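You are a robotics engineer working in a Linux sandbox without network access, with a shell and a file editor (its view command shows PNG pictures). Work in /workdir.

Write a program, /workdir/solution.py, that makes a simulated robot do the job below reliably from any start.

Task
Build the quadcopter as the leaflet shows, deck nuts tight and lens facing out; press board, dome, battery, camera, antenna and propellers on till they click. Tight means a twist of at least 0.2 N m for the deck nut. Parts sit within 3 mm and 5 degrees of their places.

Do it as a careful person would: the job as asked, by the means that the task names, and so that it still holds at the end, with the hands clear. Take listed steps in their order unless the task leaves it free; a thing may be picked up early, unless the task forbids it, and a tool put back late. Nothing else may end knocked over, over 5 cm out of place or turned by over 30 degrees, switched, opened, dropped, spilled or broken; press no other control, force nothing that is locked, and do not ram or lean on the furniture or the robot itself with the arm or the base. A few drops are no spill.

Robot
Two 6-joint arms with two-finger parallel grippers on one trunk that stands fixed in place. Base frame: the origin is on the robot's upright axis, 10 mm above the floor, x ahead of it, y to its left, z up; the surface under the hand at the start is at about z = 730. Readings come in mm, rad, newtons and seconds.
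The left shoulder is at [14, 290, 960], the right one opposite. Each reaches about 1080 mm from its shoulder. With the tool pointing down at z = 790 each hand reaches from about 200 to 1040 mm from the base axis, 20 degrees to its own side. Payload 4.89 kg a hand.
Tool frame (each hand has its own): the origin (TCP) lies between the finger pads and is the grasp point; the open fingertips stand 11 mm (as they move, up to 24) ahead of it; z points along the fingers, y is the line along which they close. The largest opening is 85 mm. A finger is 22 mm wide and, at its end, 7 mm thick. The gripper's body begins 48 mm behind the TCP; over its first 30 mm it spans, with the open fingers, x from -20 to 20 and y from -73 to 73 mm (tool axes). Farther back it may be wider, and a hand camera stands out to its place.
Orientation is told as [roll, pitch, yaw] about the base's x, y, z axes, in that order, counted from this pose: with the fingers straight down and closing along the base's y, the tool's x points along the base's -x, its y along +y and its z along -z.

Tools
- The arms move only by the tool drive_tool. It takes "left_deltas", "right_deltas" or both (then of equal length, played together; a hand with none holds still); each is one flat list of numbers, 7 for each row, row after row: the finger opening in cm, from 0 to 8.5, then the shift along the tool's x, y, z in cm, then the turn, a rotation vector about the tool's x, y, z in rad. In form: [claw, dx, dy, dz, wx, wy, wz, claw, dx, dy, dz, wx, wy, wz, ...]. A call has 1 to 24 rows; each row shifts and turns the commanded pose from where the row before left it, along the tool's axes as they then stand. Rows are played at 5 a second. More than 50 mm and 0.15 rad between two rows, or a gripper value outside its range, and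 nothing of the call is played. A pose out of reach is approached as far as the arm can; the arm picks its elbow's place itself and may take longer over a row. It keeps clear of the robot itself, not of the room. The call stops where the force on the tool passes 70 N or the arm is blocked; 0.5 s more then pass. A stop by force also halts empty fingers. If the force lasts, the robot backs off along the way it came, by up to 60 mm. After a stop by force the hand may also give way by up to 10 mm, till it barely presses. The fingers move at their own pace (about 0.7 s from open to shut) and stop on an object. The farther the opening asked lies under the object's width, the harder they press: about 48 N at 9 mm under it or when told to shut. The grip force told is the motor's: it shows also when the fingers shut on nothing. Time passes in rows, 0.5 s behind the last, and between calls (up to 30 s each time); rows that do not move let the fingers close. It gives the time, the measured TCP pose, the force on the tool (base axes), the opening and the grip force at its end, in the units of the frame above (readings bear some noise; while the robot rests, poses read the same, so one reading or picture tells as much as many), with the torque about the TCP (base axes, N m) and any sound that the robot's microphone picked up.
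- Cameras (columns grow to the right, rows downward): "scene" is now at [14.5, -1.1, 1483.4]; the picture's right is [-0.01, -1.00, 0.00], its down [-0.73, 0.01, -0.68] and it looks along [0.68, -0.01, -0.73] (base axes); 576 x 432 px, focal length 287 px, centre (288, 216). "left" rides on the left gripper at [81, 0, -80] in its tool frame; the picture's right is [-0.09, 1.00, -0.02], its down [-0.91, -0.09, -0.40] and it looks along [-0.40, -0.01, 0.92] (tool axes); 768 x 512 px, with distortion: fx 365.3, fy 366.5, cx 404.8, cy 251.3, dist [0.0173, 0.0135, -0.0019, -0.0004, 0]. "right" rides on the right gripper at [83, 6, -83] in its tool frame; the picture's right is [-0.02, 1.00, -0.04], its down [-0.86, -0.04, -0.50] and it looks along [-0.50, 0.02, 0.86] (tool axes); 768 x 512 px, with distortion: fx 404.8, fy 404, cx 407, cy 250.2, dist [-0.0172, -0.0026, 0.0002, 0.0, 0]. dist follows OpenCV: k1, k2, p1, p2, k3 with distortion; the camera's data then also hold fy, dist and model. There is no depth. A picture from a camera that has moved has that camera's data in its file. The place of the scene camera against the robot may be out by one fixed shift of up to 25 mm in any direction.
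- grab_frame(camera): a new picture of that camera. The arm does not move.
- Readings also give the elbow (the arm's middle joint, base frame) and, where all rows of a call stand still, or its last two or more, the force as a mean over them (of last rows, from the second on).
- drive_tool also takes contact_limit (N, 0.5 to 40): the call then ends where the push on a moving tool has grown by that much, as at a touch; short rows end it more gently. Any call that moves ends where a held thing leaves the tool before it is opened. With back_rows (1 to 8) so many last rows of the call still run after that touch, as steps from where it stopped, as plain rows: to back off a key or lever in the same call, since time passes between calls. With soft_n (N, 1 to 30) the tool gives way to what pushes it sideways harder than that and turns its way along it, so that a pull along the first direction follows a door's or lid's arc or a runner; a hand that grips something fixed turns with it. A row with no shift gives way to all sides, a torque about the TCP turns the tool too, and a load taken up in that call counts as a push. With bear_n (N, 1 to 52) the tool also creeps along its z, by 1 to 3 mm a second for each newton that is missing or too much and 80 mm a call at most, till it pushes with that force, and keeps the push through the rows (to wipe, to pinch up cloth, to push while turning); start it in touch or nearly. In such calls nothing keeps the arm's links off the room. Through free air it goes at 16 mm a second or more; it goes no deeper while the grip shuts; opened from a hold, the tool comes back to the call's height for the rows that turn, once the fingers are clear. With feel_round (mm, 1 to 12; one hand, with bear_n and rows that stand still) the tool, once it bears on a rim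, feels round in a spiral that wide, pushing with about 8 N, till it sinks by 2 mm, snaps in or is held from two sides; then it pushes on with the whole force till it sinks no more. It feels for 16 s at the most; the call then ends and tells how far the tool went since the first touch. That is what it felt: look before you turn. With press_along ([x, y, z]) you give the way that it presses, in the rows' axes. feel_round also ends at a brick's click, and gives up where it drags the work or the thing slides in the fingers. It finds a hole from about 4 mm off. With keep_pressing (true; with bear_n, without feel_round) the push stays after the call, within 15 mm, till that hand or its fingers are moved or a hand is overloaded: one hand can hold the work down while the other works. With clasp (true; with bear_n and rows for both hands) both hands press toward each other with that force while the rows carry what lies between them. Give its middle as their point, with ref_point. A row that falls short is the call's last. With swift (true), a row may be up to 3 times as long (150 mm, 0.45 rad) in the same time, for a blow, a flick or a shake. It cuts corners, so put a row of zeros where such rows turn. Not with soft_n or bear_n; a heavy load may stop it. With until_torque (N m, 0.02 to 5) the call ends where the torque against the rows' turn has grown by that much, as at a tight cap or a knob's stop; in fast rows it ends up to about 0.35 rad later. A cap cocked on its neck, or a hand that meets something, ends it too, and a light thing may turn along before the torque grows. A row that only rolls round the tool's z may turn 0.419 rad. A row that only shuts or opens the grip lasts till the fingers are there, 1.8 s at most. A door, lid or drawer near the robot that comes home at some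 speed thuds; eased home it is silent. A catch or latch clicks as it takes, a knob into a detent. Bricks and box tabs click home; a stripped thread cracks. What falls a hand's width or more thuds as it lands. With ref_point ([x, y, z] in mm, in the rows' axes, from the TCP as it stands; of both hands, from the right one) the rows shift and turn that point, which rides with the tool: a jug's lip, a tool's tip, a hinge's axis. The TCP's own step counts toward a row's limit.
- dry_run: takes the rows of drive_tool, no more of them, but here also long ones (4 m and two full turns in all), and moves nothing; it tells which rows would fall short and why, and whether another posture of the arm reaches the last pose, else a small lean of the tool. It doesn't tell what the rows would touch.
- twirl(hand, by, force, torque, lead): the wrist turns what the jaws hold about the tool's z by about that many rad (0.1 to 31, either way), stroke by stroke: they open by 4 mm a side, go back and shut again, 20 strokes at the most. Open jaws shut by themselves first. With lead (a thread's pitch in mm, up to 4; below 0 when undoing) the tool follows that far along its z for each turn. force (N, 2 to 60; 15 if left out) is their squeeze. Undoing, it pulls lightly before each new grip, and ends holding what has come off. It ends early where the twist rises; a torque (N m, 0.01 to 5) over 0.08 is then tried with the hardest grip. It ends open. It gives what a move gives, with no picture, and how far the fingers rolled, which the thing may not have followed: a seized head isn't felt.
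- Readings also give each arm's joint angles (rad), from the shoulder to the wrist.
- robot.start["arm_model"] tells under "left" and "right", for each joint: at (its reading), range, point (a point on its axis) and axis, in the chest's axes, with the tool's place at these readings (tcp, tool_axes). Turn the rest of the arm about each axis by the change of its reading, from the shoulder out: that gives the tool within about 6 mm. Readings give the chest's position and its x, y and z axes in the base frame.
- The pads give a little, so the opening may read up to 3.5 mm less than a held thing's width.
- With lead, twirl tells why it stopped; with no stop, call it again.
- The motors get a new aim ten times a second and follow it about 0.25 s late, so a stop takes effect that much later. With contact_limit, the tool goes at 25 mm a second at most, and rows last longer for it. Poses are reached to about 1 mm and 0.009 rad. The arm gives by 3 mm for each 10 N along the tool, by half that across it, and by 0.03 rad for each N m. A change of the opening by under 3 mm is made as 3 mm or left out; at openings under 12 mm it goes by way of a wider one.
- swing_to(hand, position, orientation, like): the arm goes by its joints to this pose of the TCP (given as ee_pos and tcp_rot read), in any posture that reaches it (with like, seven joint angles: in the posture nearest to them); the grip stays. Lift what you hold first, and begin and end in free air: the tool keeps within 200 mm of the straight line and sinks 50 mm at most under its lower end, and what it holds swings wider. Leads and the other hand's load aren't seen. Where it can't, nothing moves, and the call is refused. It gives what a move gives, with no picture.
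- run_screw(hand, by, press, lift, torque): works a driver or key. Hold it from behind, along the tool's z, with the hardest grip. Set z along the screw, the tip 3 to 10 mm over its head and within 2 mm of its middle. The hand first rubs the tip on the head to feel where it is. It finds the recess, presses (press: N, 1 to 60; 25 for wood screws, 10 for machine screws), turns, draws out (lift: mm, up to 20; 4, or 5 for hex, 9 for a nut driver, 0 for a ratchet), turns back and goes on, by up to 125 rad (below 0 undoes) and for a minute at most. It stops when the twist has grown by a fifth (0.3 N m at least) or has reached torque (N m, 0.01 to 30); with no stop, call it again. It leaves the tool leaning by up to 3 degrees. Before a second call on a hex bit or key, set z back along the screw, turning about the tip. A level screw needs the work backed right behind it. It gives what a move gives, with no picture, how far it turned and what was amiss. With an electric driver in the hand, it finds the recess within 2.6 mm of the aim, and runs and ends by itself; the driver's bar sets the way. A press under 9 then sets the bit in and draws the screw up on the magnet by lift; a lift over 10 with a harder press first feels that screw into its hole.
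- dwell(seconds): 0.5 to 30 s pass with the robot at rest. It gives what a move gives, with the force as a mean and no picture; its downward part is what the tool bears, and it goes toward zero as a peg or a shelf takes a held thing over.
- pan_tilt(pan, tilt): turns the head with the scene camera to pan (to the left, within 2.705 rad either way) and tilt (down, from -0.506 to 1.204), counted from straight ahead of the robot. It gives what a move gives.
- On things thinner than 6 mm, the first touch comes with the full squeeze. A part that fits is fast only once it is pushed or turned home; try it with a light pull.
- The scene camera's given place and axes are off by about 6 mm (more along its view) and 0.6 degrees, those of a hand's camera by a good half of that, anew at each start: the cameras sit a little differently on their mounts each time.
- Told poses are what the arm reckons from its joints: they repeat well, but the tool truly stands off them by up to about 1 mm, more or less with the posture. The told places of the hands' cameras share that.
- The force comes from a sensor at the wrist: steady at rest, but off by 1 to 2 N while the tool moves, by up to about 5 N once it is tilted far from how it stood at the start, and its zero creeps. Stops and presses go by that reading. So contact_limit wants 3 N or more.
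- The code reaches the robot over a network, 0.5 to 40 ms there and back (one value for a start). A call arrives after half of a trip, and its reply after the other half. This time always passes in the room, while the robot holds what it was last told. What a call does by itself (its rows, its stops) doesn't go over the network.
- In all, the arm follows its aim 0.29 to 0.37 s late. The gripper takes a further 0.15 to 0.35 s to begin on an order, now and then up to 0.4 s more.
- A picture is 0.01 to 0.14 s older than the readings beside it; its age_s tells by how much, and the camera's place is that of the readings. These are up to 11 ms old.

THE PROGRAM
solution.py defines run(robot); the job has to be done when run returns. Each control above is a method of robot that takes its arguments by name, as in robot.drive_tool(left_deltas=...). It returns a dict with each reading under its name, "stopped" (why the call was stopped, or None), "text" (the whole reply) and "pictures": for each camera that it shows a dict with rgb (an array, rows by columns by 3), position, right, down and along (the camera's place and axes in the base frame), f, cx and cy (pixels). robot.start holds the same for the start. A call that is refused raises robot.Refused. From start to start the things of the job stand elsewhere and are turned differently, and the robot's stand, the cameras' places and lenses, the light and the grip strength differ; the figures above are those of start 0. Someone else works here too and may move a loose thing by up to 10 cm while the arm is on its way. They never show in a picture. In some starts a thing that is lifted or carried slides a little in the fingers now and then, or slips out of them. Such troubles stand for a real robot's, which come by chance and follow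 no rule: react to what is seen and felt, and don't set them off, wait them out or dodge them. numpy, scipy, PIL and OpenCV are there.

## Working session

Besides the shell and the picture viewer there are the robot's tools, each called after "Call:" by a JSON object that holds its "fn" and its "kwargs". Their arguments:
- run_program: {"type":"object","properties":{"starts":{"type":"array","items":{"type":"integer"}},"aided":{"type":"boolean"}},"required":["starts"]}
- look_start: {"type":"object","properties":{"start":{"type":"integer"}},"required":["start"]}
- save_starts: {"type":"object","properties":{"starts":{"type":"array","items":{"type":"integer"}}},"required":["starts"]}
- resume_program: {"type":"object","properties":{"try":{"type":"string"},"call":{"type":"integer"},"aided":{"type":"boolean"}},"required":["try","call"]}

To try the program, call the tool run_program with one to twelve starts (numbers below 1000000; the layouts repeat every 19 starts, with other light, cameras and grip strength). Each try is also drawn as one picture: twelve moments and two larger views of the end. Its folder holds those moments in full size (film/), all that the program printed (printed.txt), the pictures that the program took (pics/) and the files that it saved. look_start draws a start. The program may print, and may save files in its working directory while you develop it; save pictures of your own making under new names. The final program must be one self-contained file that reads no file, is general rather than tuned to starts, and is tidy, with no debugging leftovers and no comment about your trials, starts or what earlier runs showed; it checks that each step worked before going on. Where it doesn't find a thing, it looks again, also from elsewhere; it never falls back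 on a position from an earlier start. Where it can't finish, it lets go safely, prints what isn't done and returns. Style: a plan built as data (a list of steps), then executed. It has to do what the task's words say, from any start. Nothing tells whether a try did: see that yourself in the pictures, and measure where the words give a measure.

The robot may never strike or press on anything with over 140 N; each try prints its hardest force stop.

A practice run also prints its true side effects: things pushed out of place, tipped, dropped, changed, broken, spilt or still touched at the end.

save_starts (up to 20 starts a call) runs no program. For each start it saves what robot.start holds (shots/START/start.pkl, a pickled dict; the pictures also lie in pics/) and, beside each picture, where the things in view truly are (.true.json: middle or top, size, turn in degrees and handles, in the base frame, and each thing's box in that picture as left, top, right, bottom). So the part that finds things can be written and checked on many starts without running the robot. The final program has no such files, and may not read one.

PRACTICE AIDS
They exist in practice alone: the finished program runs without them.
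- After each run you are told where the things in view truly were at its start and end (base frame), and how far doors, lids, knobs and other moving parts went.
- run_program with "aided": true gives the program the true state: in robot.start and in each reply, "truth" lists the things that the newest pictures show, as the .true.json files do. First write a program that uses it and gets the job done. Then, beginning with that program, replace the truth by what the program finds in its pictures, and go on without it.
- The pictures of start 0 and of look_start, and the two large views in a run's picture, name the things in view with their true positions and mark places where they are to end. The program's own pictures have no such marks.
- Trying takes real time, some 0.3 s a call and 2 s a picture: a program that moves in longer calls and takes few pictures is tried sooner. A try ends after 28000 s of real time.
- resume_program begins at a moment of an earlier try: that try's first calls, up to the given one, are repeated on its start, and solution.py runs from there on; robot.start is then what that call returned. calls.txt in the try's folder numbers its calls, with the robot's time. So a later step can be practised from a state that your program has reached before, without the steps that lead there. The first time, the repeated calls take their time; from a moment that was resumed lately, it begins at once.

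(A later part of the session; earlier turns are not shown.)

```bash
cd /workdir && sed -n 1,260p src/g_handle.py
```

```text
# ----------------------------------------------------------------------------
# Looking about, and moving parts about the table
# ----------------------------------------------------------------------------

TABLE_Z = 735.0  # only a first guess
CARRY = 72.0  # the hand and its load travel this high above the table
STATIONS = ((480, 500), (690, 420), (690, 150), (680, -120), (480, -60), (480, 220))  # survey places, y to the hand's own side
SURVEY_Z = 1030.0
ASPECTS = ((-1.5, 0), (-0.7, -0.4), (0, 0.25), (0.7, -0.4), (1.5, 0))  # the hand's yaw and pitch for close pictures
SIGHT = np.array([-np.sin(0.28), 0.0, np.cos(0.28)])  # where a hand's camera sees best, in the tool's axes
LEANS = np.radians([0, 20, -20, 38, -38, 50, -50, 62, -62, 74, -74])  # of the tool from the vertical
MARGIN = 9.0  # the fingers open this much wider than the part


@dataclass
class Way:
    """How a hand takes a part, where it puts it, and which parts are in its way."""
    cost: float
    hand: Hand
    part: Part
    grip: np.ndarray
    width: float
    goal: np.ndarray
    blockers: list


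NO_WAY = Way(np.inf, *[None] * 6)


class Handler:
    """Both hands, and what they know of the table."""

    def __init__(self, robot):
        self.hands = [Hand(robot, "right", -1), Hand(robot, "left", 1)]
        self.table = Table(TABLE_Z, 1.0)
        self.active = self.hands[0]
        self.loose = [kind for kind in LOOSE for _ in range(kind.count)]
        self.site = np.zeros_like(self.table.mat)  # the cells to keep clear for building
        self.snags = []  # tool poses at which a grasp has failed

    @property
    def frame(self):
        """The frame with all that is fitted to it, as one part."""
        return next((part for part in self.table.parts if part.kind is FRAME), None)

    @property
    def missing(self):
        """The kinds of the loose parts whose places are not known."""
        return list((Counter(self.loose) - Counter(part.kind for part in self.table.parts)).elements())

    # Moving

    def travel(self, hand, pose, opening=None):
        """Go to a tool pose by a route over everything on the table, with the other hand out of the way."""
        for other in self.hands:
            if other is not hand and not other.steadying and pose is not hand.parking and apart(other.pose, other.parking)[0] > 20:
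                self.travel(other, other.parking)
        self.active, points = hand, self.bulk(hand)
        height = max(self.over(hand, tool)[2, 3] for tool in [hand.aim, *hand.route(pose, 0, 0)])

        def room(poses):
            return min(self.table.room(apply(tool, points[::5])).min() for tool in poses)

        wanted = min(10.0, room([shift(z=max(0.0, height - end[2, 3])) @ end for end in (hand.aim, pose)]) - 1)
        for lift, bow in ((0, 0), (0, 60), (0, 140), (WALL_HEIGHT - CARRY + 20, 0)):
            route = hand.route(pose, height + lift, bow)
            if room([pose] * (len(route) < 2) + [tool for tool in route if tool[2, 3] > height - 1] or [pose]) >= wanted:
                break
        stopped = hand.drive(route, opening, rest=1)
        if not stopped and 2 < apart(hand.pose, pose)[0] < 20:
            stopped = hand.line(pose, rest=1)
        if stopped or apart(hand.pose, pose)[0] > 5:
            hand.feel(shift(*60 * unit(hand.home - hand.pose[:3, 3])) @ hand.pose)
            raise Setback(f"the {hand.side} hand did not get where it was sent ({stopped or 'it fell short'})")

    def bulk(self, hand):
        """Points on a hand and its load, in the tool's axes."""
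        load = [apply(hand.held.pose, hand.held.shape.corners)] if hand.held else []
        return np.vstack([hand.outline(hand.width), oblong(11, 12, fingertip(0)), *load])

    def over(self, hand, pose):
        """The tool pose at travelling height above a pose."""
        return shift(z=self.table.z + CARRY - apply(pose, self.bulk(hand))[:, 2].min()) @ pose

    def viewpoint(self, hand, target, yaw, pitch):
        """A free tool pose within reach from which the hand's camera sees a point from close by, or None."""
        pose = turn(z=yaw) @ DOWN @ turn(y=pitch)
        pose[:3, 3] = target - pose[:3, :3] @ (hand.mount[:3, 3] + 220 * SIGHT)
        pose[2, 3] = max(pose[2, 3], self.over(hand, pose)[2, 3] + 10)
        for _ in range(14):
            if hand.chain.solve(pose) is None:
                pose = shift(*15 * unit(hand.home[:2] - pose[:2, 3]), 10) @ pose
            elif self.table.room(apply(pose, hand.outline(WIDE))).min() < 20:
                pose = shift(-12, 0, 10) @ pose
            else:
                return pose
        return None

    # Looking

    def look_from(self, hand, poses):
        views = []
        for pose in poses:
            if pose is not None:
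                self.travel(hand, pose, WIDE)
                views.append(hand.look())
        return views

    def look_over(self, hand):
        """Pictures of the hand's half of the table."""
        return self.look_from(hand, [shift(x, hand.sign * y, SURVEY_Z) @ DOWN for x, y in STATIONS])

    def look_round(self, hand, point):
        """Close pictures of a point from several sides."""
        return self.look_from(hand, [self.viewpoint(hand, point, yaw, pitch) for yaw, pitch in ASPECTS])

    def get_bearings(self):
        """Find the frame, and on it the cameras' true places, the kit's size and the table's height; then find the rest."""
        surveys = [self.look_over(hand) for hand in self.hands]
        views = sum(surveys, [])
        rough = spot_frame(views, TABLE_Z)
        if rough is None:
            raise Setback("the frame is not to be seen")
        self.table.outline([Sheet(view, TABLE_Z) for view in views])
        fits = []
        for hand, survey in zip(self.hands[::-1], surveys[::-1]):
            close = self.look_round(hand, apply(rough, (-11, 0, 14)))
            hand.correction, pose, scale, score = calibrate(in_sight(close + survey, sized_frame(1.0), rough), rough)
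            dbg("calibrated", hand.side, P6(hand.correction), P6(pose), scale, score)  #DBG
            if score < 0.25:
                raise Setback("the pictures of the frame do not agree")
            fits.append((pose[2, 3], scale))
            for view in survey:
                view.pose = view.told @ hand.correction
        self.table = Table(*np.mean(fits, axis=0))
        self.table.parts = [Part(FRAME, self.table.shapes[FRAME], levelled(pose, self.table.z))]
        sheets = [Sheet(view, self.table.z) for view in views]
        self.table.outline(sheets)
        self.table.spot(self.loose, sheets)
        self.table.outline(sheets)
        self.table.chart(sheets)
        dbg_table(self)  #DBG

    def review(self, views):
        """Bring the known parts' poses up to date with new pictures, and forget those parts that are gone."""
        for part in list(self.table.parts):
            near = in_sight(views, part.shape, part.pose, 0.6)[:3]
            if len(near) < 2 or self.table.follow(part, near):
                continue
            if part.kind is not FRAME:
                self.table.parts.remove(part)
            else:
                self.refind(part, near)

    def refind(self, frame, views):
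        """Find the frame after it has moved. With its arms on, it looks much the same after each quarter turn."""
        self.table.parts.remove(frame)
        fit = Part(FRAME, frame.shape, frame.pose, score=0.0)
        for span, swing in ((30, 0.6), (130, np.pi)):
            pose = align(views, frame.shape, frame.pose, span, 1.5 + span / 50, swing) if fit.score < SURE else fit.pose
            poses = [align(views, frame.shape, pose @ turn(z=k * np.pi / 2), 5, 1, 0.06) for k in range(4)]
            fit = max(fit, *(self.table.settle(replace(frame, pose=pose), views) for pose in poses), key=lambda part: part.score)
        dbg("REFIND", fit.score, P6(inverse(frame.pose) @ fit.pose))  #DBG
        if fit.score < FAIR and (found := Hunt(self.table, views, frame.middle).find(FRAME, frame.shape)):
            fit = self.table.settle(found, views)
        self.table.parts.append(fit if fit.score > FAIR else frame)

    def examine(self, place):
        """Look closely at what lies about a place, and hunt there for the missing parts. Gives the doubtful finds."""
        hand = max(self.hands, key=lambda hand: hand.sign * place[1] + 120 * (hand is self.active))
        dbg("EXAMINE", place)  #DBG
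        views, doubtful = self.look_round(hand, np.r_[place[:2], self.table.z + 20]), []
        self.review(views)
        for kind in self.missing if views else ():
            if found := Hunt(self.table, views, place, self.snags).find(kind, self.table.shapes[kind]):
                (self.table.parts if found.score > CLEAR else doubtful).append(replace(self.table.settle(found, views), score=found.score))
        return doubtful

    def survey(self, sought=None, doubtful=()):
        """Look the whole table over again; then, while parts are missing, look closely wherever one of them may be.
        If a kind is sought and not clearly found, the best doubtful find has to do."""
        views = [view for hand in self.hands for view in self.look_over(hand)]
        self.review(views)
        sheets = [Sheet(view, self.table.z) for view in views]
        self.table.chart(sheets)
        for place in self.table.leads(self.missing, sheets)[:5] + [self.frame.middle]:
            if self.missing:
                doubtful = [*doubtful, *self.examine(place)]
        if found := best((part.score, part) for part in doubtful if part.kind is sought and sought in self.missing):
            self.table.parts.append(found[1])
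        self.table.chart(sheets)
        dbg_table(self)  #DBG

    def parts_of(self, kind):
        if not any(part.kind is kind for part in self.table.parts):
            self.survey(kind)
        parts = [part for part in self.table.parts if part.kind is kind]
        if not parts:
            raise Setback(f"no {kind.name} is to be seen")
        return parts

    # Choosing a hand and a grip

    def grips(self, listed):
        """Tool poses in a part's axes, each with its width."""
        scale = self.table.scale
        return [(shift(x * scale, 0, z * scale + fingertip(width * scale)) @ turn(z=np.radians(angle + flip)) @ DOWN, width * scale)
                for x, z, width, angle in listed for flip in (0, 180)]

    def pinches(self, part):
        """Like grips, but from all sides, for a part that lies anyhow."""
        level = np.arctan2(part.pose[2, 0], -part.pose[2, 1])
        for x, z, width, axis in part.kind.pinches:
            point, width = apply(part.pose, self.table.scale * np.array([x, 0, z])), self.table.scale * width
            lines = [(part.pose @ turn(z=level + np.radians(angle)))[:3, 0] for angle in ALL_ROUND] if axis == ROUND else [part.pose[:3, axis]]
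            shut, opened = gripper(round(width)), gripper(round(width + MARGIN))
            for line, sign, lean, depth in itertools.product([line for line in lines if abs(line[2]) < 0.75], SIGNS, LEANS, (2.5, 7)):
                square, along = shift(*point), unit(line * line[2] - UP)
                square[:3, :3] = np.column_stack([np.cross(sign * line, along), sign * line, along])
                for aside in (5 * np.sin(2 * lean), 5, -5):
                    tool = square @ turn(y=lean) @ shift(aside, 0, depth - fingertip(width))
                    tool = shift(z=max(0.0, self.table.z + 1 - apply(tool, np.vstack([shut.corners, opened.corners]))[:, 2].min())) @ tool
                    across, _, ahead = apply(inverse(tool), point)
                    points = apply(inverse(tool) @ part.pose, part.shape.points)
                    gap = min(part.distance(apply(tool, opened.points)).min(), opened.distance(points).min(), shut.distance(points).min() + 1.5)
                    if abs(across) < 10 and ahead < fingertip(width) - 0.5 and gap > 0.3:
                        yield inverse(part.pose) @ tool, width
                        break

    def strain(self, hand, pose, opening, part):
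        """How awkward it is to come at a part with the tool at a pose, and which other parts the hand would touch."""
        joints, points = hand.chain.solve(pose), apply(pose, hand.outline(opening))
        if joints is None or any(hand.chain.solve(near) is None for near in (shift(z=CARRY + 20) @ pose, pose @ shift(z=-CARRY))):
            return np.inf, []
        wrist = np.vstack([joint + lathe([(45, -55), (60, 0)], sides=8) for joint in hand.chain.forward(joints)[1][3:5]])
        cost, blockers = 0.02 * joints[-1] ** 2 + 2 * max(0.0, 1 - self.table.room(np.vstack([points, wrist])).min() / 12) ** 2, []
        points = np.vstack([points - back * pose[:3, 2] for back in (0, CARRY / 2, CARRY)])
        points = points[points[:, 2] < self.table.z + CARRY]
        leeway = np.interp(norm(points - pose[:3, 3]), (30, 100), (0, 9))
        if wrist[:, 2].min() < self.table.z + CARRY or (points[:, 2] - leeway < self.table.z + 0.2).any():
            return np.inf, []
        for other in self.table.around(pose[:3, 3], part, reach=100 + 150 * tilt(pose @ DOWN)):
            gap, beside = ((other.distance(points + lift * UP) - leeway).min(initial=99) for lift in (0, 4))
            cost += min(2, max(0, 1 - beside / 5)) ** 2 - 0.5 * min(0, gap)
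            if gap < (0.3 if other.kind is FRAME else 1.5):
                blockers.append(other)
        return cost + 10 * len(blockers) + 100 * (self.frame in blockers), blockers

    def grasps(self, part, grips):
        """The ways to take a part, as yet with no goal."""
        for hand, (grip, width) in itertools.product(self.hands, grips):
            cost, blockers = self.strain(hand, part.pose @ grip, width + MARGIN, part)
            cost += 0.3 * (hand is not self.active)
            cost += sum(3 * (distance < 8 and angle < 0.4) for distance, angle in (apart(snag, part.pose @ grip) for snag in self.snags))
            if cost < np.inf:
                yield Way(cost, hand, part, grip, width, None, blockers)

    def onward(self, way, goal, extra=0.0):
```

```bash
cd /workdir && sed -n 260,480p src/g_handle.py
```

```text
    def onward(self, way, goal, extra=0.0):
        """The way with a goal."""
        cost, blockers = self.strain(way.hand, goal @ way.grip, way.width + MARGIN, way.part)
        return replace(way, cost=way.cost + cost + extra, goal=goal, blockers=way.blockers + blockers)

    def free_spots(self, part, place):
        """Places off the site where there is room to put a part down, from the handiest one on."""
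        taken = (self.site | ~self.table.mat | (self.table.clutter < 8) | (self.table.wall < 50)).astype(np.uint8)
        for other in self.table.parts:
            if other is not part or not part.rests:
                paint(taken, apply(other.pose, other.shape.corners))
        lack = np.maximum(0, part.shape.radius + 28 - distances(taken > 0))
        cost = norm(GRID - place[:2]) + 0.7 * norm(GRID - [580, np.clip(place[1], -300, 300)]) + 15 * lack + 1e4 * (lack > 18)
        for _ in range(8):
            spot = GRID.reshape(-1, 2)[cost.argmin()]
            if cost.min() < 1e4:
                yield spot
            cost[norm(GRID - spot) < 60] = np.inf

    def upturned(self, way, lean):
        """The way with, as its goal, the pose on the table that is as upright as a tool with that lean can make it."""
        rest = way.part.kind.rests[0]
        spin = swivel((rest @ way.grip)[:3, 2], -UP)
        left = max(0.0, norm(spin) - lean)
        goal = turn(*unit(spin) * left) @ rest @ shift(*-way.part.shape.middle)
        tool, bottom = goal @ way.grip, apply(goal, way.part.shape.corners)[:, 2].min()
        fingers = np.vstack([gripper(round(way.width + margin)).corners for margin in (0, MARGIN)])
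        drop = max(0.0, bottom + 0.5 - apply(tool, fingers)[:, 2].min())
        cost = 1.5 * (left > 0) + 4 * left + 0.3 * drop + abs(tool[2, 1]) + 2 + tool[2, 2] + (way.part.pose @ way.grip)[2, 2]
        return replace(way, cost=way.cost + cost, goal=shift(z=self.table.z + drop - bottom) @ goal)

    def way_up(self, part, grips, spots, found=NO_WAY):
        """The best way to put a part on one of some spots, newly turned and as upright as may be, if it beats a found one."""
        drafts = [self.upturned(way, lean) for way in self.grasps(part, grips) for lean in LEANS[3::2]]
        for way in sorted({(way.hand, way.goal.tobytes(), way.grip.tobytes()): way for way in drafts}.values(), key=lambda way: way.cost)[:80]:
            for (rank, spot), angle in itertools.product(enumerate(spots), np.arange(8) * np.pi / 4):
                goal = shift(*spot) @ turn(z=angle) @ way.goal
                extra = 0.3 * rank + 0.5 * (np.abs(goal - part.pose)[:3, :3].max() < 0.5)
                if way.cost + extra < found.cost - 0.05:
                    found = cheapest([found, self.onward(way, goal, extra)]) or found
        return found

    def way_aside(self, part):
        """The best way to a free spot, or None. It brings the part upright or, where that is hard, turns it so that it is easier."""
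        spots = list(self.free_spots(part, part.middle))
        plain = self.way_up(part, self.grips(part.kind.grips * (tilt(part.pose) < 0.6)), spots)
        if plain.cost < 1.5:
            return plain
        pinches = list(self.pinches(part))
        ways = [self.way_up(part, pinches, spots, replace(plain, cost=plain.cost - 1))]
        lift = cheapest(replace(way, cost=way.cost + tilt(part.pose @ way.grip @ DOWN) + 2) for way in self.grasps(part, pinches))
        if lift and spots and not part.upright and ways[0].cost > lift.cost + 1:
            lying = self.table.rested(part.kind, shift(*-part.middle) @ part.pose)
            for goal in (shift(*spots[0]) @ turn(z=angle) @ lying for angle in np.arange(5) * 0.4 * np.pi):
                ways.append(self.onward(lift, goal, self.way_up(replace(part, pose=goal), pinches, spots[:2]).cost))
        return cheapest(ways)

    # Taking and putting down

    def pick(self, way):
        """Take a part, and see how it sits in the hand."""
        hand, part = way.hand, way.part
        dbg("pick", part.kind.name, hand.side, way.cost, P6(part.pose), "grip", P6(way.grip @ DOWN))  #DBG
        tool, views = part.pose @ way.grip, []

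        def snag(reason):
            self.snags.append(part.pose @ way.grip)
            self.table.parts.remove(part)
            hand.lost = part
            return Setback(reason)

        try:
            self.travel(hand, tool @ shift(z=-np.clip((self.over(hand, tool) - tool)[2, 3], 45, CARRY)), way.width + MARGIN)
        except Setback as setback:
            raise snag(setback) from None
        for standoff in (min(36, fingertip(way.width) + 6 - apply(inverse(way.grip), part.shape.corners)[:, 2].min()), 0):
            views.append(hand.look())
            if not self.table.follow(part, views, least=FAIR if part.rests else FAINT) or not self.table.shows(views[-1], part):
                raise snag(f"the {part.kind.name} is not where it was")
            if hand.feel(part.pose @ way.grip @ shift(z=-standoff)) > 2.2:
                raise snag(f"the fingers met something on their way to the {part.kind.name}")
        if hand.clamp(way.width, (30 if part.upright else 8) * (part.kind is DOME)) > (3 if part.upright else 5.5):
            raise snag(f"the {part.kind.name} is not well between the fingers")
        view = hand.look()
        self.table.follow(part, [view], 2, least=FAINT)
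        self.table.parts.remove(part)
        hand.held, hand.held_width = replace(part, pose=inverse(view.tool) @ part.pose), hand.width
        dbg("in hand", P6(way.grip @ hand.held.pose))  #DBG
        out = self.way_out(hand)
        if out.any():
            hand.feel(shift(*out) @ hand.aim)
        hand.rise(20)

    def way_out(self, hand):
        """The shortest level shift after which the held part can be lifted without catching on another."""
        points = apply(hand.pose, np.vstack([apply(hand.held.pose, hand.held.shape.points[::3]), hand.outline(hand.width)]))
        points, others = points[points[:, 2] < self.table.z + CARRY], self.table.around(hand.pose[:3, 3])

        def catches(out):
            path = [*np.linspace(0, out, 5)[1:], *(out + height * UP for height in range(4, 40, 4))]
            return sum((other.distance(points + step) < -1).sum() for step in path for other in others)

        if catches(np.zeros(3)) < 4:
            return np.zeros(3)
        return min(lathe([(0, 0), (8, 1), (16, 1), (28, 1), (45, 1)], sides=12)[11:], key=lambda out: catches(out) + 0.2 * norm(out))

    def regard(self, hand):
        """Take a picture and update from it how the part sits in the hand; give the view, with that part as a blocker."""
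        view, part = hand.look(), hand.held
        pose, pads = view.tool @ part.pose, view.tool @ turn(x=np.pi / 2)
        found = refine([view], [(part.shape, pose)], (1, 0.001, 1, 1e-5, 1e-5, 1e-5), axes=pads)
        score = edge_score([view], part.shape, found) / part.kind.crisp
        dbg("regard", score, P6(inverse(view.tool) @ found @ inverse(part.pose)))  #DBG
        if score < CLEAR or apart(pose, found)[0] > 0.5:
            fits = [(score, found)]
            for axes, span, twist in ((pads, 8, 0.01), (view.tool, 1.5, 0.2)):
                slid = align([view], part.shape, pose, span, 0.8, 0.25, axes=axes)
                slid = refine([view], [(part.shape, slid)], (1, 2, 0.3, 0.002, twist, 0.1), axes=pads, prior=pose)
                dbg("slid?", edge_score([view], part.shape, slid) / part.kind.crisp, P6(inverse(view.tool) @ slid @ inverse(part.pose)))  #DBG
                doubt = 0.05 + 0.03 * apart(found, slid)[0]
                fits.append((edge_score([view], part.shape, slid) / part.kind.crisp - doubt, slid))
            score, found = best(fits)
            dbg("SLID", score, P6(inverse(view.tool) @ found @ inverse(part.pose)))  #DBG
        if score < FAINT:
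            raise Setback(f"the {part.kind.name} has shifted in the fingers")
        part.pose = inverse(view.tool) @ found
        view.blockers.append((part.shape, found, 1.0))
        return view

    def let_go(self, hand):
        """Open the fingers and draw them back; give the part as it should then lie."""
        part = hand.part_with()
        hand.grip(hand.held_width + MARGIN)
        hand.back_off(40)
        return part

    def release(self, hand):
        """Let a part go on the table, and see how it comes to lie."""
        part = self.let_go(hand)
        steady = part.kind is FRAME or (part.pose @ inverse(part.kind.rests[0]))[2, 2] > 0.97
        if steady:
            self.table.parts.append(part)
        if not steady or not self.table.follow(part, [hand.look()]):
            self.examine(part.middle)

    def swing_up(self, hand):
        """Lead a lightly held part that stands askew on the table round its foot, till it will fall upright."""
        pose = hand.pose @ hand.held.pose
        foot, pads = min(apply(pose, hand.held.shape.corners), key=lambda corner: corner[2]), apply(pose, 10 * UP)
        arc = [apply(turn(*share * swivel(pose[:3, 2], UP)), pads - foot) + foot - pads for share in np.linspace(0, 0.7, 14)]
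        hand.drive([shift(*step - 2 * UP) @ hand.aim for step in arc], rest=1)
        hand.ease()

    def move(self, way, depth=0):
        """Carry out a way, or else clear the first part that is in it."""
        for blocker in way.blockers:
            if blocker.kind is not FRAME and depth < 3:
                return self.set_aside(blocker, depth + 1)
        hand = way.hand
        self.pick(way)
        self.travel(hand, self.over(hand, way.goal @ way.grip))
        self.regard(hand)
        tool = way.goal @ inverse(hand.held.pose)
        dbg("put", P6(way.goal), np.degrees(tilt(way.goal)), np.degrees(tilt(tool @ DOWN)))  #DBG
        if hand.feel(shift(z=5) @ tool) > 2 or hand.feel(shift(z=-4) @ tool, 8) > 8:
            raise Setback(f"something is in the way of the {way.part.kind.name}")
        if way.part.kind is DOME and tilt(way.goal) > 0.6:
            self.swing_up(hand)
        self.release(hand)
        if self.missing and not way.part.rests and way.part.kind is PLATE:
            self.examine(way.part.middle)

    def set_aside(self, part, depth=0):
        way = self.way_aside(part)
        if way is None:
            raise Setback(f"there is no way to move the {part.kind.name}")
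        self.move(way, depth)

    def stand_clear(self):
        """Get the hands off the work and empty."""
        for hand in sorted(self.hands, key=lambda hand: hand.steadying):
            hand.take(hand.robot.dwell(seconds=0.5))
            hand.resync()
            hand.steadying = False
            if norm(hand.force) > 5:
                hand.ease()
            if not hand.held and hand.opening < hand.width - 2:
                hand.grip(hand.width + MARGIN)
            hand.rise(max(0.0, (self.over(hand, hand.aim) - hand.aim)[2, 3]))
        for hand in self.hands:
            if hand.held:
                self.unload(hand)

    def unload(self, hand):
        """Carry what the hand holds, however it hangs, to a free spot; lower it till it touches, and let go."""
        middle, size = apply(hand.pose, hand.held.middle), hand.held.shape.radius
        hand.rise(size)
        for spot in self.free_spots(hand.held, middle):
            pose = self.over(hand, shift(*spot - middle[:2]) @ hand.pose)
            if self.strain(hand, shift(z=5 - CARRY) @ pose, hand.width + MARGIN, None)[0] < 5:
                self.travel(hand, shift(z=size) @ pose)
                break
        hand.feel(shift(z=-CARRY - 10) @ self.over(hand, hand.aim), 15)
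        self.release(hand)

    def recover(self):
        """After a setback: get the hands clear, and find out how things lie now."""
        lost, self.active.lost = self.active.lost, None
        place = lost.middle if lost else self.active.pose[:3, 3]
        if lost and lost.kind is FRAME:
            self.table.parts.append(replace(lost, pose=levelled(lost.pose, self.table.z)))
        self.stand_clear()
        if self.frame:
            doubtful = self.examine(place)
            if not lost or lost.kind in self.missing:
                self.survey(lost and lost.kind, doubtful)


def cheapest(ways):
    return min((way for way in ways if way.cost < np.inf), key=lambda way: way.cost, default=None)
```

```bash
cd /workdir && sed -n 1,250p src/h_build.py
```

```text
# ----------------------------------------------------------------------------
# Building
# ----------------------------------------------------------------------------

SITE_REACH = 780.0  # how far the frame may be from either arm's upright axis
TIGHT = 0.2  # N m
STROKE = 2.8  # the wrist turns a nut from minus to plus this angle
SLACK = 2.6  # a nut is turned back by this angle to leave the arms free
FORCES = (12, 22, 32, 42, 52)  # a part is pressed with one after the other till it clicks


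@dataclass(frozen=True, eq=False)
class Seat:
    """Where a part goes on its host, which is another seat's part or else the frame."""
    kind: Kind
    pose: np.ndarray
    lead: float  # at this height above its seat the part meets its pegs or rim
    play: float  # at this height it is safely on them
    host: "Seat" = None
    tips: bool = False  # pressing the part home would tip the frame, unless the other hand holds that down
    bay: tuple = ()  # half the length and width of a part that goes into a square rim


def footprint(pose):
    """Convex outlines that cover the finished quadcopter and the fingers that work on it."""
    return [apply(pose, oblong(118, 52, at=(-9, 0))), *(apply(pose @ turn(z=sign * np.pi / 4), oblong(145, 34)) for sign in SIGNS)]


def painted(outlines):
    layer = np.zeros(GRID.shape[:2], np.uint8)
    for outline in outlines:
        paint(layer, outline)
    return layer > 0


class Builder(Handler):
    """The steps of the plan."""

    def __init__(self, robot):
        super().__init__(robot)
        self.fitted = {}  # for each seat, its part's pose in the frame's axes
        self.fast = set()  # the seats whose parts have clicked or are screwed down
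        self.rigid = False  # the arms and the plate have been measured under the nuts

    # The site

    def site_costs(self, poses, trapped):
        """For poses of the frame: how far each lacks room, is awkward for the hands or needs things moved."""
        table, origin, centres = self.table, shift(600), poses[:, :2, 3]
        points = GRID[::4, ::4][painted(footprint(origin))[::4, ::4]] - origin[:2, 3]
        spots = cells(points @ poses[:, :2, :2].transpose(0, 2, 1) + centres[:, None]).astype(np.float32)
        cost = np.maximum(0, 6 - sample(table.clutter, spots).min(1)) + np.maximum(0, sample(distances(table.mat), spots).max(1) - 5)
        cost += 0.2 * np.maximum(0, 170 - sample(table.wall, cells(centres))) + 0.004 * norm(centres - [620, 0])
        cost += sum(np.maximum(0, norm(centres - hand.chain.points[0, :2]) - SITE_REACH) for hand in self.hands)
        cost += 20 * np.maximum(0, np.abs((poses[:, :2, 0] * unit(centres)).sum(1)) - 0.55)
        moves = [apart(levelled(self.frame.pose, table.z), pose) for pose in poses]
        cost += [(0.7 + len(self.fitted)) * (distance > 0.1) + 0.004 * distance + 0.3 * angle for distance, angle in moves]
        for part in table.parts:
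            if part.kind is not FRAME:
                gap = sample(distances(painted([apply(part.pose, part.shape.corners)])), spots).min(1)
                cost += 100 * (gap < 15) if part is trapped else gap < 6
        return cost

    def choose_site(self, trapped):
        """A pose for the frame with room round it, with an end toward each hand and with few parts to be moved."""
        now = levelled(self.frame.pose, self.table.z)
        places = np.array([shift(x, y, self.table.z) for x in range(430, 800, 10) for y in range(-290, 300, 10)])
        batches = [now[None]] + [places @ turn(z=heading(now) + angle) for angle in np.radians(np.arange(-90, 91, 15))]
        cost = np.concatenate([self.site_costs(poses, trapped) for poses in batches])
        dbg("site", cost.min(), cost[0], P6(np.vstack(batches)[cost.argmin()]), "frame", P6(self.frame.pose))  #DBG
        return np.vstack(batches)[cost.argmin()]

    def intruders(self):
        """The loose parts on the site."""
        return [part for part in self.table.parts if part.kind is not FRAME and (painted([apply(part.pose, part.shape.corners)]) & self.site).any()]

    def way_to(self, site):
        """The best way to carry the frame to a site, by its waist unless a part lies in the way there."""
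        ways = [self.onward(way, site) for way in self.grasps(self.frame, self.grips(FRAME.grips))]
        if all(way.cost > 10 for way in ways):
            ways += [self.onward(way, site, 3 + 3 * tilt(way.grip @ DOWN)) for way in self.grasps(self.frame, list(self.pinches(self.frame)))]
        return cheapest(ways)

    def take_site(self, trapped=None):
        """Make room and put the frame there, away from a part that may be trapped under it."""
        site = self.choose_site(trapped)
        self.site = painted(footprint(site))
        for _ in range(24):
            distance, angle = apart(site, self.frame.pose)
            if self.intruders() or tilt(self.frame.pose) > 0.6:
                self.set_aside([*self.intruders(), self.frame][0])
            elif distance < 4 and angle < 0.04 and self.frame.rests:
                return
            elif way := self.way_to(site):
                self.move(way)
            else:
                self.set_aside(self.frame)
        raise Setback("the frame does not get to its site")

    def set_out(self, _):
        """Put the frame where both hands can work on it, and see that all else still lies where it did."""
        self.take_site()
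        self.survey()

    # What is fitted

    def place_of(self, seat):
        """The pose that a seat's part is to have."""
        host = self.frame.pose @ self.fitted.get(seat.host, np.eye(4))
        return host @ shift(*(self.table.scale - 1) * seat.pose[:3, 3]) @ seat.pose

    def spins(self, seat):
        """The turns in which a part fits its seat."""
        folds = seat.kind.folds or 12
        return [turn(z=2 * np.pi * k / folds) for k in range(folds)]

    def bodies(self, *but):
        """The frame (seat None) and the fitted parts, but for some, as blockers."""
        return [(self.table.shapes[seat.kind if seat else FRAME], self.frame.pose @ pose, -0.1)
                for seat, pose in {None: np.eye(4), **self.fitted}.items() if seat not in but]

    def record(self, seat, pose):
        """Make a part one with the frame or, with no pose, count it as loose again."""
        if pose is None:
            del self.fitted[seat]
        else:
            spin = min(self.spins(seat), key=lambda spin: apart(pose @ spin, self.place_of(seat))[1])
            self.fitted[seat] = inverse(self.frame.pose) @ pose @ spin
        self.snags = []
        self.loose = list((Counter({kind: kind.count for kind in LOOSE}) - Counter(seat.kind for seat in self.fitted)).elements())
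        members = [(FRAME, np.eye(4))] + [(seat.kind, pose) for seat, pose in self.fitted.items()]
        self.frame.shape = Shape(*([apply(pose, self.table.scale * corners) for kind, pose in members for corners in kind.solids[group]]
                                   for group in range(3)), pitch=2.5)

    def locate(self, views, seat, reaches=(5, 3, 2, 1.5)):
        """The pose of the bare frame (seat None) or of one fitted part, which has some play on it."""
        shape, pose = self.table.shapes[seat.kind if seat else FRAME], self.frame.pose @ self.fitted.get(seat, np.eye(4))
        found = refine(views, [(shape, pose)], RESTING, reaches, self.bodies(seat))
        dbg("host", seat and seat.kind.name, P6(inverse(pose) @ found), edge_score(views, shape, found, self.bodies(seat)))  #DBG
        return found

    def measure(self, _):
        """See from all round just how the fitted parts stand on the frame."""
        views = self.look_round(self.active, self.frame.middle)
        if not self.table.follow(self.frame, views, 10, 0.2):
            raise Setback("the quadcopter is not where it was")
        poses = {seat: self.locate(views, seat) for seat in (None, *self.fitted)}
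        self.frame.pose = poses.pop(None)
        for seat, pose in poses.items():
            self.record(seat, pose)
            dbg("measured", seat.kind.name, P6(inverse(self.place_of(seat)) @ pose))  #DBG
        self.rigid = True

    def sight(self, view, seat):
        """Find the quadcopter in a picture and then, more exactly, the seat's host. Gives the pose for the seat's part."""
        view.blockers += [(gripper(round(hand.width)), hand.pose, 3) for hand in self.hands if hand.steadying]
        if not any(self.table.follow(self.frame, [view], *search) for search in ((5, 0.06), (20, 0.4), (2, 0, FAINT))):
            raise Setback("the quadcopter is not where it was")
        if seat.host:
            self.fitted[seat.host] = inverse(self.frame.pose) @ self.locate([view], seat.host)
        elif not self.rigid:
            self.frame.pose = self.locate([view], None, (2, 1.5))
        return self.place_of(seat)

    def sits(self, views, seat):
        """Whether pictures show a fitted part on its seat."""
        shape, others = self.table.shapes[seat.kind], self.bodies(seat) + [part.body() for part in self.intruders()]
        found = self.frame.pose @ self.fitted[seat]
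        if len(views) > 1:
            found = align(views, shape, found, 2, 0.7, 0.06, others)
        found = refine(views, [(shape, found)], (0.1, 0.1, 2, 0.003, 0.003, 0.05), (5, 3, 2, 1.5), others)
        score, gap = edge_score(views, shape, found, others) / seat.kind.crisp, (found - self.place_of(seat))[2, 3]
        dbg("INSPECT", seat.kind.name, score, P6(inverse(self.place_of(seat)) @ found))  #DBG
        return score > FAINT and gap < 2.5 if seat in self.fast else score > FAIR and gap < seat.play

    def inspect(self, hand, seat):
        """After a hand has let a fitted part go: note whether it has clicked, and see that it sits."""
        if "snap" in hand.heard:
            self.fast.add(seat)
        view = hand.look()
        self.sight(view, seat)
        if not self.sits([view], seat):
            raise Setback(f"the {seat.kind.name} does not seem to sit on its seat")

    def review(self, views):
        """Also see that the parts that only lie on their seats still do."""
        super().review(views)
        for seat in [seat for seat in self.fitted if seat not in self.fast]:
            pose = self.frame.pose @ self.fitted[seat]
            near = [view for view in in_sight(views, self.table.shapes[seat.kind], pose) if norm(view.eye - pose[:3, 3]) < 300]
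            if len(near) > 1 and not self.sits(near, seat):
                self.record(seat, None)

    # Laying a part on its seat

    def fetch(self, seat):
        """Take a part for a seat, after setting it straight or clearing the way if need be. None if one lies on the seat."""
        for moves in range(12):
            self.site, place = painted(footprint(self.frame.pose)), self.place_of(seat)
            parts = sorted(self.intruders(), key=lambda part: (part.kind is seat.kind, -part.middle[2]))[:1] or self.parts_of(seat.kind)
            for part in self.table.parts:
                if part.kind is seat.kind and self.lies_on(part, seat):
                    self.table.parts.remove(part)
                    return self.record(seat, part.pose)
            grasps = [way for part in parts if part.kind is seat.kind and part.upright for way in self.grasps(part, self.grips(part.kind.grips))]
            way = cheapest(self.onward(way, place @ spin, 0.004 * norm((place @ spin @ way.grip @ way.hand.mount - self.frame.pose)[:2, 3]))
                           for way in sorted(grasps, key=lambda way: way.cost)[:8] for spin in self.spins(seat))
            if way and not way.blockers:
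                cramp = min(grasp.cost for grasp in grasps)
                detour = cramp > 2.5 and self.way_aside(way.part)
                if detour and detour.cost < cramp - 2:
                    self.move(detour)
                    continue
                self.pick(way)
                return way
            part = way.blockers[0] if way and self.frame not in way.blockers else parts[0]
            way = self.way_aside(part)
            if way and self.frame not in way.blockers and moves % 4 < 3:
                self.move(way)
            else:
                self.take_site(part)
        raise Setback(f"there is no way to bring the {seat.kind.name} to its seat")

    def askew(self, seat, pose):
        """Whether a part is turned off the ways in which it fits its seat."""
        turns = [abs(heading(inverse(self.place_of(seat) @ spin) @ pose)) for spin in self.spins(seat)]
        return seat.kind.folds in (1, 2) and min(turns) > 0.06

    def lies_on(self, part, seat):
        """Whether a loose part has come to lie on its seat's pegs or in its rim."""
        miss = inverse(self.place_of(seat)) @ part.pose
        return norm(miss[:2, 3]) < 1.5 and miss[2, 3] < seat.play and tilt(miss) < 0.1 and not self.askew(seat, part.pose)

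    def home_in(self, hand, goal):
        """Bring the held part to a pose, as nearly as the arm's steps of a millimetre allow."""
        hand.line(goal @ inverse(hand.held.pose), 40, rest=1)
        for _ in range(3):
            miss = (goal - hand.pose @ hand.held.pose)[:2, 3]
            if np.abs(miss).max() < 0.6:
                break
            hand.line(shift(*miss.round()) @ hand.aim, rest=1)

    def hook_in(self, hand, seat, goal):
        """Dip one corner of the held part into its bay, draw it into the bay's own corner and tip the part level there."""
        half, goal = self.table.scale * np.array(seat.bay), inverse(self.frame.pose) @ goal
        signs = np.array(max(CORNERS, key=lambda signs: norm(apply(goal, [*half * signs, 0]))))
        corner, lean = goal @ shift(*half * signs), np.cross(UP, [*2.1 * signs / half, 0])
```

```bash
cd /workdir && sed -n 250,452p src/h_build.py; cat src/i_plan.py
```

```text
        def tool(reach, height, share):
            return self.frame.pose @ about(corner, [*reach * signs, height, *lean * share]) @ goal @ inverse(hand.held.pose)

        hand.feel(tool(-2.5, 8, 1))
        if hand.feel(tool(-2.5, 2.3, 1), 15) < 1.2:
            hand.feel(tool(1.5, 2.3, 1), 8)
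            self.sight(self.regard(hand), seat)
            dbg("HOOKED", P6(inverse(self.frame.pose @ corner) @ hand.pose @ hand.held.pose @ shift(*half * signs))[:3] * [*signs, 1])  #DBG
            hand.drive([tool(1.2, 2.3, share) for share in np.linspace(1, 0, 7)], rest=1, contact_limit=8)
        if tilt(hand.aim @ hand.held.pose) > 0.03:
            hand.line(tool(0, seat.lead + 2, 0), 30, rest=1)

    def enter(self, way, seat):
        """Lower the held part on to its pegs or into its rim."""
        hand, spin, lead = way.hand, inverse(self.place_of(seat)) @ way.goal, seat.lead * self.table.scale
        self.travel(hand, self.over(hand, way.goal @ inverse(hand.held.pose)))
        goal = self.sight(self.regard(hand), seat) @ spin
        if hand.feel(shift(z=lead + 4) @ goal @ inverse(hand.held.pose)) > 2:
            raise Setback(f"something is in the way of the {seat.kind.name}")
        hand.heard = ""

        def gap():
            return 0.0 if "snap" in hand.heard else (hand.pose @ hand.held.pose - goal)[2, 3]

        for offset in [(0, 0), (0, 0), *ring(0.8, sides=4), *ring(1.4, sides=8)]:
            goal = shift(*offset[:2]) @ self.sight(self.regard(hand), seat) @ spin
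            if seat.bay:
                self.hook_in(hand, seat, goal)
            else:
                self.home_in(hand, shift(z=lead + 2) @ goal)
            hand.feel(shift(z=-gap() - 2) @ hand.aim, 8)
            if gap() > seat.play:
                hand.bear(8)
            dbg("GAP", seat.kind.name, np.array(offset[:2]), P6(inverse(shift(*-np.array(offset[:2])) @ goal) @ hand.pose @ hand.held.pose), gap())  #DBG
            if gap() <= seat.play:
                goal = self.sight(self.regard(hand), seat) @ spin
                pose = hand.pose @ hand.held.pose
                dbg("ENTERED", P6(inverse(goal) @ pose))  #DBG
                if "snap" in hand.heard or gap() <= seat.play + 1 and norm((pose - goal)[:2, 3]) < 2 and not self.askew(seat, pose):
                    return
            hand.line(shift(z=lead + 3 - gap()) @ hand.pose, 40, rest=1)
        raise Setback(f"the {seat.kind.name} does not go on to its seat")

    def lay(self, seat, push=False):
        """Put a part on its seat and, if told so, push it home before letting go."""
        way = seat not in self.fitted and self.fetch(seat)
        if not way:
            return
        self.enter(way, seat)
        self.push_home(way.hand, seat, FORCES * push)
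        miss = inverse(self.place_of(seat)) @ self.let_go(way.hand).pose
        self.record(seat, self.place_of(seat) @ shift(z=seat.lead * (seat.play > seat.lead)) @ turn(z=heading(miss)))
        self.inspect(way.hand, seat)

    # Making it fast

    def push_home(self, hand, seat, forces):
        """Bear ever harder on a part till it clicks or the fingers slide over it, and ease off."""
        level = hand.pose[2, 3]
        for force in forces:
            if "snap" not in hand.heard and hand.pose[2, 3] > level - 5:
                hand.bear(force, 5)
                dbg("PRESS", seat.kind.name, force, hand.pose[2, 3] - level, hand.force, hand.heard)  #DBG
        hand.ease()

    def approach(self, seat, grips):
        """Bring a free hand over a fitted part, with its camera away from the other hand. Gives the way that it takes."""
        part = Part(seat.kind, self.table.shapes[seat.kind], shift(z=3) @ self.frame.pose @ self.fitted[seat])
        ways = [way for way in self.grasps(part, grips) if not way.hand.steadying]
        for way in ways:
            tool = part.pose @ way.grip
            way.cost += 0.2 * apart(way.hand.pose, tool)[1] - 0.05 * sum(apart(hand.pose, tool @ way.hand.mount)[0] for hand in self.hands if hand.steadying)
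        if not (way := cheapest(ways)):
            self.take_site()
            raise Setback(f"the {seat.kind.name} was out of reach")
        self.travel(way.hand, shift(z=35) @ part.pose @ way.grip, way.width and way.width + MARGIN)
        self.sight(way.hand.look(), seat)
        return way

    def steady(self, seat):
        """Keep the frame from tipping or turning: the hand on the side away from a seat grips a motor there or,
        while the arms are loose, rather the frame's own end."""
        scale, place, centre = self.table.scale, self.place_of(seat)[:3, 3], self.frame.pose[:3, 3]
        helper = max(self.hands, key=lambda hand: hand.sign * np.cross(place, centre)[2])
        holds = [(pose @ shift(scale * (MOTOR_RADIUS - HOLES_RADIUS), 0, 15 * scale) @ turn(y=lean), 24 * scale) for lean in (0.45, 0.33)
                 for arm, pose in self.fitted.items() if arm.kind in ARMS and pose[0, 3] * seat.pose[0, 3] < 0]
        if seat.kind is NUT and seat.pose[0, 3] > 0:
            holds += [(shift(scale * BATTERY_X - 3, 0, 8) @ turn(z=np.pi) @ turn(y=lean), 70 * scale) for lean in (0.5, 0.44)]
        grips = [(hold @ turn(z=np.pi) @ DOWN @ shift(z=-fingertip(width)), width) for hold, width in holds]
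        ways = [way for way in self.grasps(self.frame, grips) if way.hand is helper]
        for way in ways:
            way.cost -= 0.05 * way.width + helper.sign * np.cross(unit(place), apply(self.frame.pose @ way.grip, -200 * UP))[2] / 200
        dbg("steady", helper.side, np.array([way.cost for way in ways]))  #DBG
        if not (way := cheapest(ways)):
            self.take_site()
            raise Setback("nothing was within reach to hold the frame by")
        self.travel(helper, self.frame.pose @ way.grip @ shift(z=-45), way.width + MARGIN)
        self.sight(helper.look(), seat)
        if helper.feel(self.frame.pose @ way.grip) > 3:
            raise Setback("the fingers met something on their way to hold the frame")
        if helper.clamp(way.width) > 3:
            raise Setback("the frame is not well held")
        if seat.tips:
            helper.bear(14, keep_pressing=True)
        helper.steadying = True

    def press_on(self, seat):
        """Put a part on its seat and press it till it clicks: between the fingers, or else with their tips."""
        fresh = seat not in self.fitted and not seat.tips
        self.lay(seat, fresh)
        crown = self.table.shapes[seat.kind].corners[:, 2].max() / self.table.scale
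        for listed in (seat.kind.grips, [(0, crown, 0, angle) for angle in ALL_ROUND])[fresh:]:
            if seat in self.fast:
                return
            if seat.tips:
                self.steady(seat)
            way = self.approach(seat, self.grips(listed))
            way.hand.heard = ""
            if way.hand.feel(shift(z=2 if way.width else -2) @ self.frame.pose @ self.fitted[seat] @ way.grip, 20) > seat.play + 2:
                raise Setback(f"the fingers met something on their way to the {seat.kind.name}")
            way.hand.clamp(way.width, 30 * (seat.kind is DOME))
            self.push_home(way.hand, seat, FORCES)
            self.stand_clear()
            self.inspect(way.hand, seat)
        if seat not in self.fast:
            print(f"The {seat.kind.name} sits on its seat and was pressed with full force, but no click was heard.")

    # The deck nuts

    def reach_nut(self, seat):
        """Hold the frame with one hand and bring the other over a nut. Gives the way that this one takes."""
        self.steady(seat)
        return self.approach(seat, self.grips([(0, 7.5, 20, angle) for angle in ALL_ROUND]))

    def regrip(self, way, seat, wrist):
        """Take a new grip on a nut, with the wrist at an angle. Gives the twist that was read with open fingers."""
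        hand = way.hand
        if hand.opening < way.width:
            hand.ease()
            hand.grip(way.width + MARGIN)
            hand.rise(6)
        hand.roll(wrist)
        hand.feel(shift(*(self.sight(hand.look(), seat) @ way.grip)[:3, 3]) @ turn(z=heading(hand.aim @ DOWN)) @ DOWN)
        zero = hand.twist
        if hand.clamp(way.width) > 3:
            raise Setback("the deck nut is not between the fingers")
        return zero

    def run_down(self, seat):
        """Put a nut on its stud, run it down stroke by stroke till it meets the plate, and slacken it a little."""
        self.lay(seat)
        way = self.reach_nut(seat)
        for _ in range(14):
            self.regrip(way, seat, -STROKE)
            way.hand.bear(8, 3)
            if way.hand.roll(STROKE, 0.3, bear_n=8, until_torque=0.12):
                break
        else:
            raise Setback("the deck nut does not run down its thread")
        dbg("STROKE", _, way.hand.wrist, 0)  #DBG
        if way.hand.wrist < SLACK - STROKE:
            self.regrip(way, seat, SLACK - STROKE)
        way.hand.roll(way.hand.wrist - SLACK)
        self.record(seat, self.place_of(seat))
        self.fast |= set(self.fitted)
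        self.stand_clear()
        self.inspect(way.hand, seat)

    def straighten(self, _):
        """The arms have play on their pegs: where a motor stands aside, shut the fingers on it just where it is to be."""
        motor = MOTOR_RADIUS - HOLES_RADIUS
        for allowed in (1.0, 1.3, 1.6, 2.0):
            self.measure(None)
            arms = [seat for seat, pose in self.fitted.items() if seat.kind in ARMS
                    and abs(apply(inverse(self.place_of(seat)) @ self.frame.pose @ pose, [motor, 0, 0])[1]) > allowed]
            if not arms:
                return
            for seat in arms:
                way = self.approach(seat, self.grips([(motor, 15, 30, 0)]))
                if way.hand.feel(self.place_of(seat) @ way.grip) > 3:
                    raise Setback("the fingers met something on their way to a motor")
                way.hand.grip(0)
                dbg("NUDGE", seat.kind.name, P6(inverse(self.place_of(seat) @ way.grip) @ way.hand.pose))  #DBG
                way.hand.grip(way.width + MARGIN)
                way.hand.rise(30)
                self.record(seat, self.place_of(seat))

    def tighten(self, seat):
        """Turn a nut on, at last in small steps, till its twist is well over what is asked or as much as the fingers give."""
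        way, twists = self.reach_nut(seat), [0.0, 0.0]
        for _ in range(8):
            zero = self.regrip(way, seat, -STROKE)
            way.hand.roll(STROKE, 0.12, until_torque=0.15)
            while way.hand.wrist < STROKE - 0.1 and np.mean(twists[-2:]) < 1.8 * TIGHT:
                way.hand.roll(way.hand.wrist + 0.1, rest=1)
                twists = sorted([*twists, way.hand.twist - zero])
            dbg("STROKE", _, way.hand.wrist, twists[-1])  #DBG
            if np.mean(twists[-2:]) > 1.35 * TIGHT:
                self.stand_clear()
                return self.inspect(way.hand, seat)
        raise Setback("the deck nut does not get tight")


# ----------------------------------------------------------------------------
# The plan
# ----------------------------------------------------------------------------

TRIES = 10


@dataclass(frozen=True)
class Step:
    text: str
    action: callable
    seat: Seat = None


def make_plan():
    """The steps in the leaflet's order. The frame's x points to its camera bay."""
    motors = ((YELLOW_ARM, YELLOW_PROPELLER, 45), (RED_ARM, RED_PROPELLER, 135), (YELLOW_ARM, YELLOW_PROPELLER, -135), (RED_ARM, RED_PROPELLER, -45))
    arms = [Seat(kind, turn(z=np.radians(angle)) @ shift(HOLES_RADIUS, 0, FRAME_TOP), 7.5, 3.2) for kind, _, angle in motors]
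    plate = Seat(PLATE, shift(z=ARM_TOP), 10.5, 3.2)
    nuts = [Seat(NUT, shift(sign * STUD_X, 0, DECK_TOP), 5.2, 7) for sign in SIGNS]
    clicking = [Seat(BOARD, shift(z=BOSS_TOP - ARM_TOP), 6, 4, plate),
                Seat(DOME, shift(z=DECK_TOP - ARM_TOP), 4.5, 3, plate),
                Seat(ANTENNA, shift(ANTENNA_X, 0, FRAME_TOP) @ turn(z=np.pi / 2), 8, 5, tips=True),
                Seat(CAMERA, shift(CAMERA_X, 0, FRAME_TOP), 4.8, 3.3, tips=True, bay=(10, 10)),
                Seat(BATTERY, shift(BATTERY_X, 0, FRAME_TOP) @ turn(z=np.pi / 2), 4.8, 3.3, tips=True, bay=(28, 12))]
    clicking += [Seat(kind, shift(MOTOR_RADIUS - HOLES_RADIUS, 0, MOTOR_TOP - FRAME_TOP), 7.8, 5, arm) for (_, kind, _), arm in zip(motors, arms)]
    return [Step("find the parts", lambda builder, _: builder.get_bearings()),
            Step("set out the frame", Builder.set_out),
            *(Step(f"lay a {seat.kind.name} on the frame", Builder.lay, seat) for seat in (*arms, plate)),
            *(Step("run a deck nut down", Builder.run_down, seat) for seat in nuts),
            Step("set the arms straight", Builder.straighten),
            *(Step("tighten a deck nut", Builder.tighten, seat) for seat in nuts),
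            Step("look the clamped arms over", Builder.measure),
            *(Step(f"press the {seat.kind.name} on", Builder.press_on, seat) for seat in clicking)]


def run(robot):
    builder, plan, done, setbacks = Builder(robot), make_plan(), set(), Counter()
    dbg_begin(builder, plan, done)  #DBG

    def left():
        return [step for step in plan if step not in done or step.seat and step.seat not in builder.fitted]

    def attempt(action, *arguments):
        try:
            action(*arguments)
        except (Setback, robot.Refused) as setback:
            print(f"Setback: {setback}")
            dbg_setback(setback)  #DBG
            return False
        return True

    in_order = True
    in_order = OPT.get("in_order", True)  #DBG
    while left() and setbacks[step := left()[0]] < TRIES:
        dbg_step(builder, step, in_order)  #DBG
        if not in_order:
            in_order = attempt(builder.recover)
        elif in_order := attempt(step.action, builder, step.seat):
            done.add(step)
        setbacks[step] += not in_order
    if left():
        any(attempt(builder.stand_clear) for _ in range(3))
        print("Not done:", "; ".join(step.text for step in left()))
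    for hand in builder.hands:
        attempt(builder.travel, hand, hand.parking)
```

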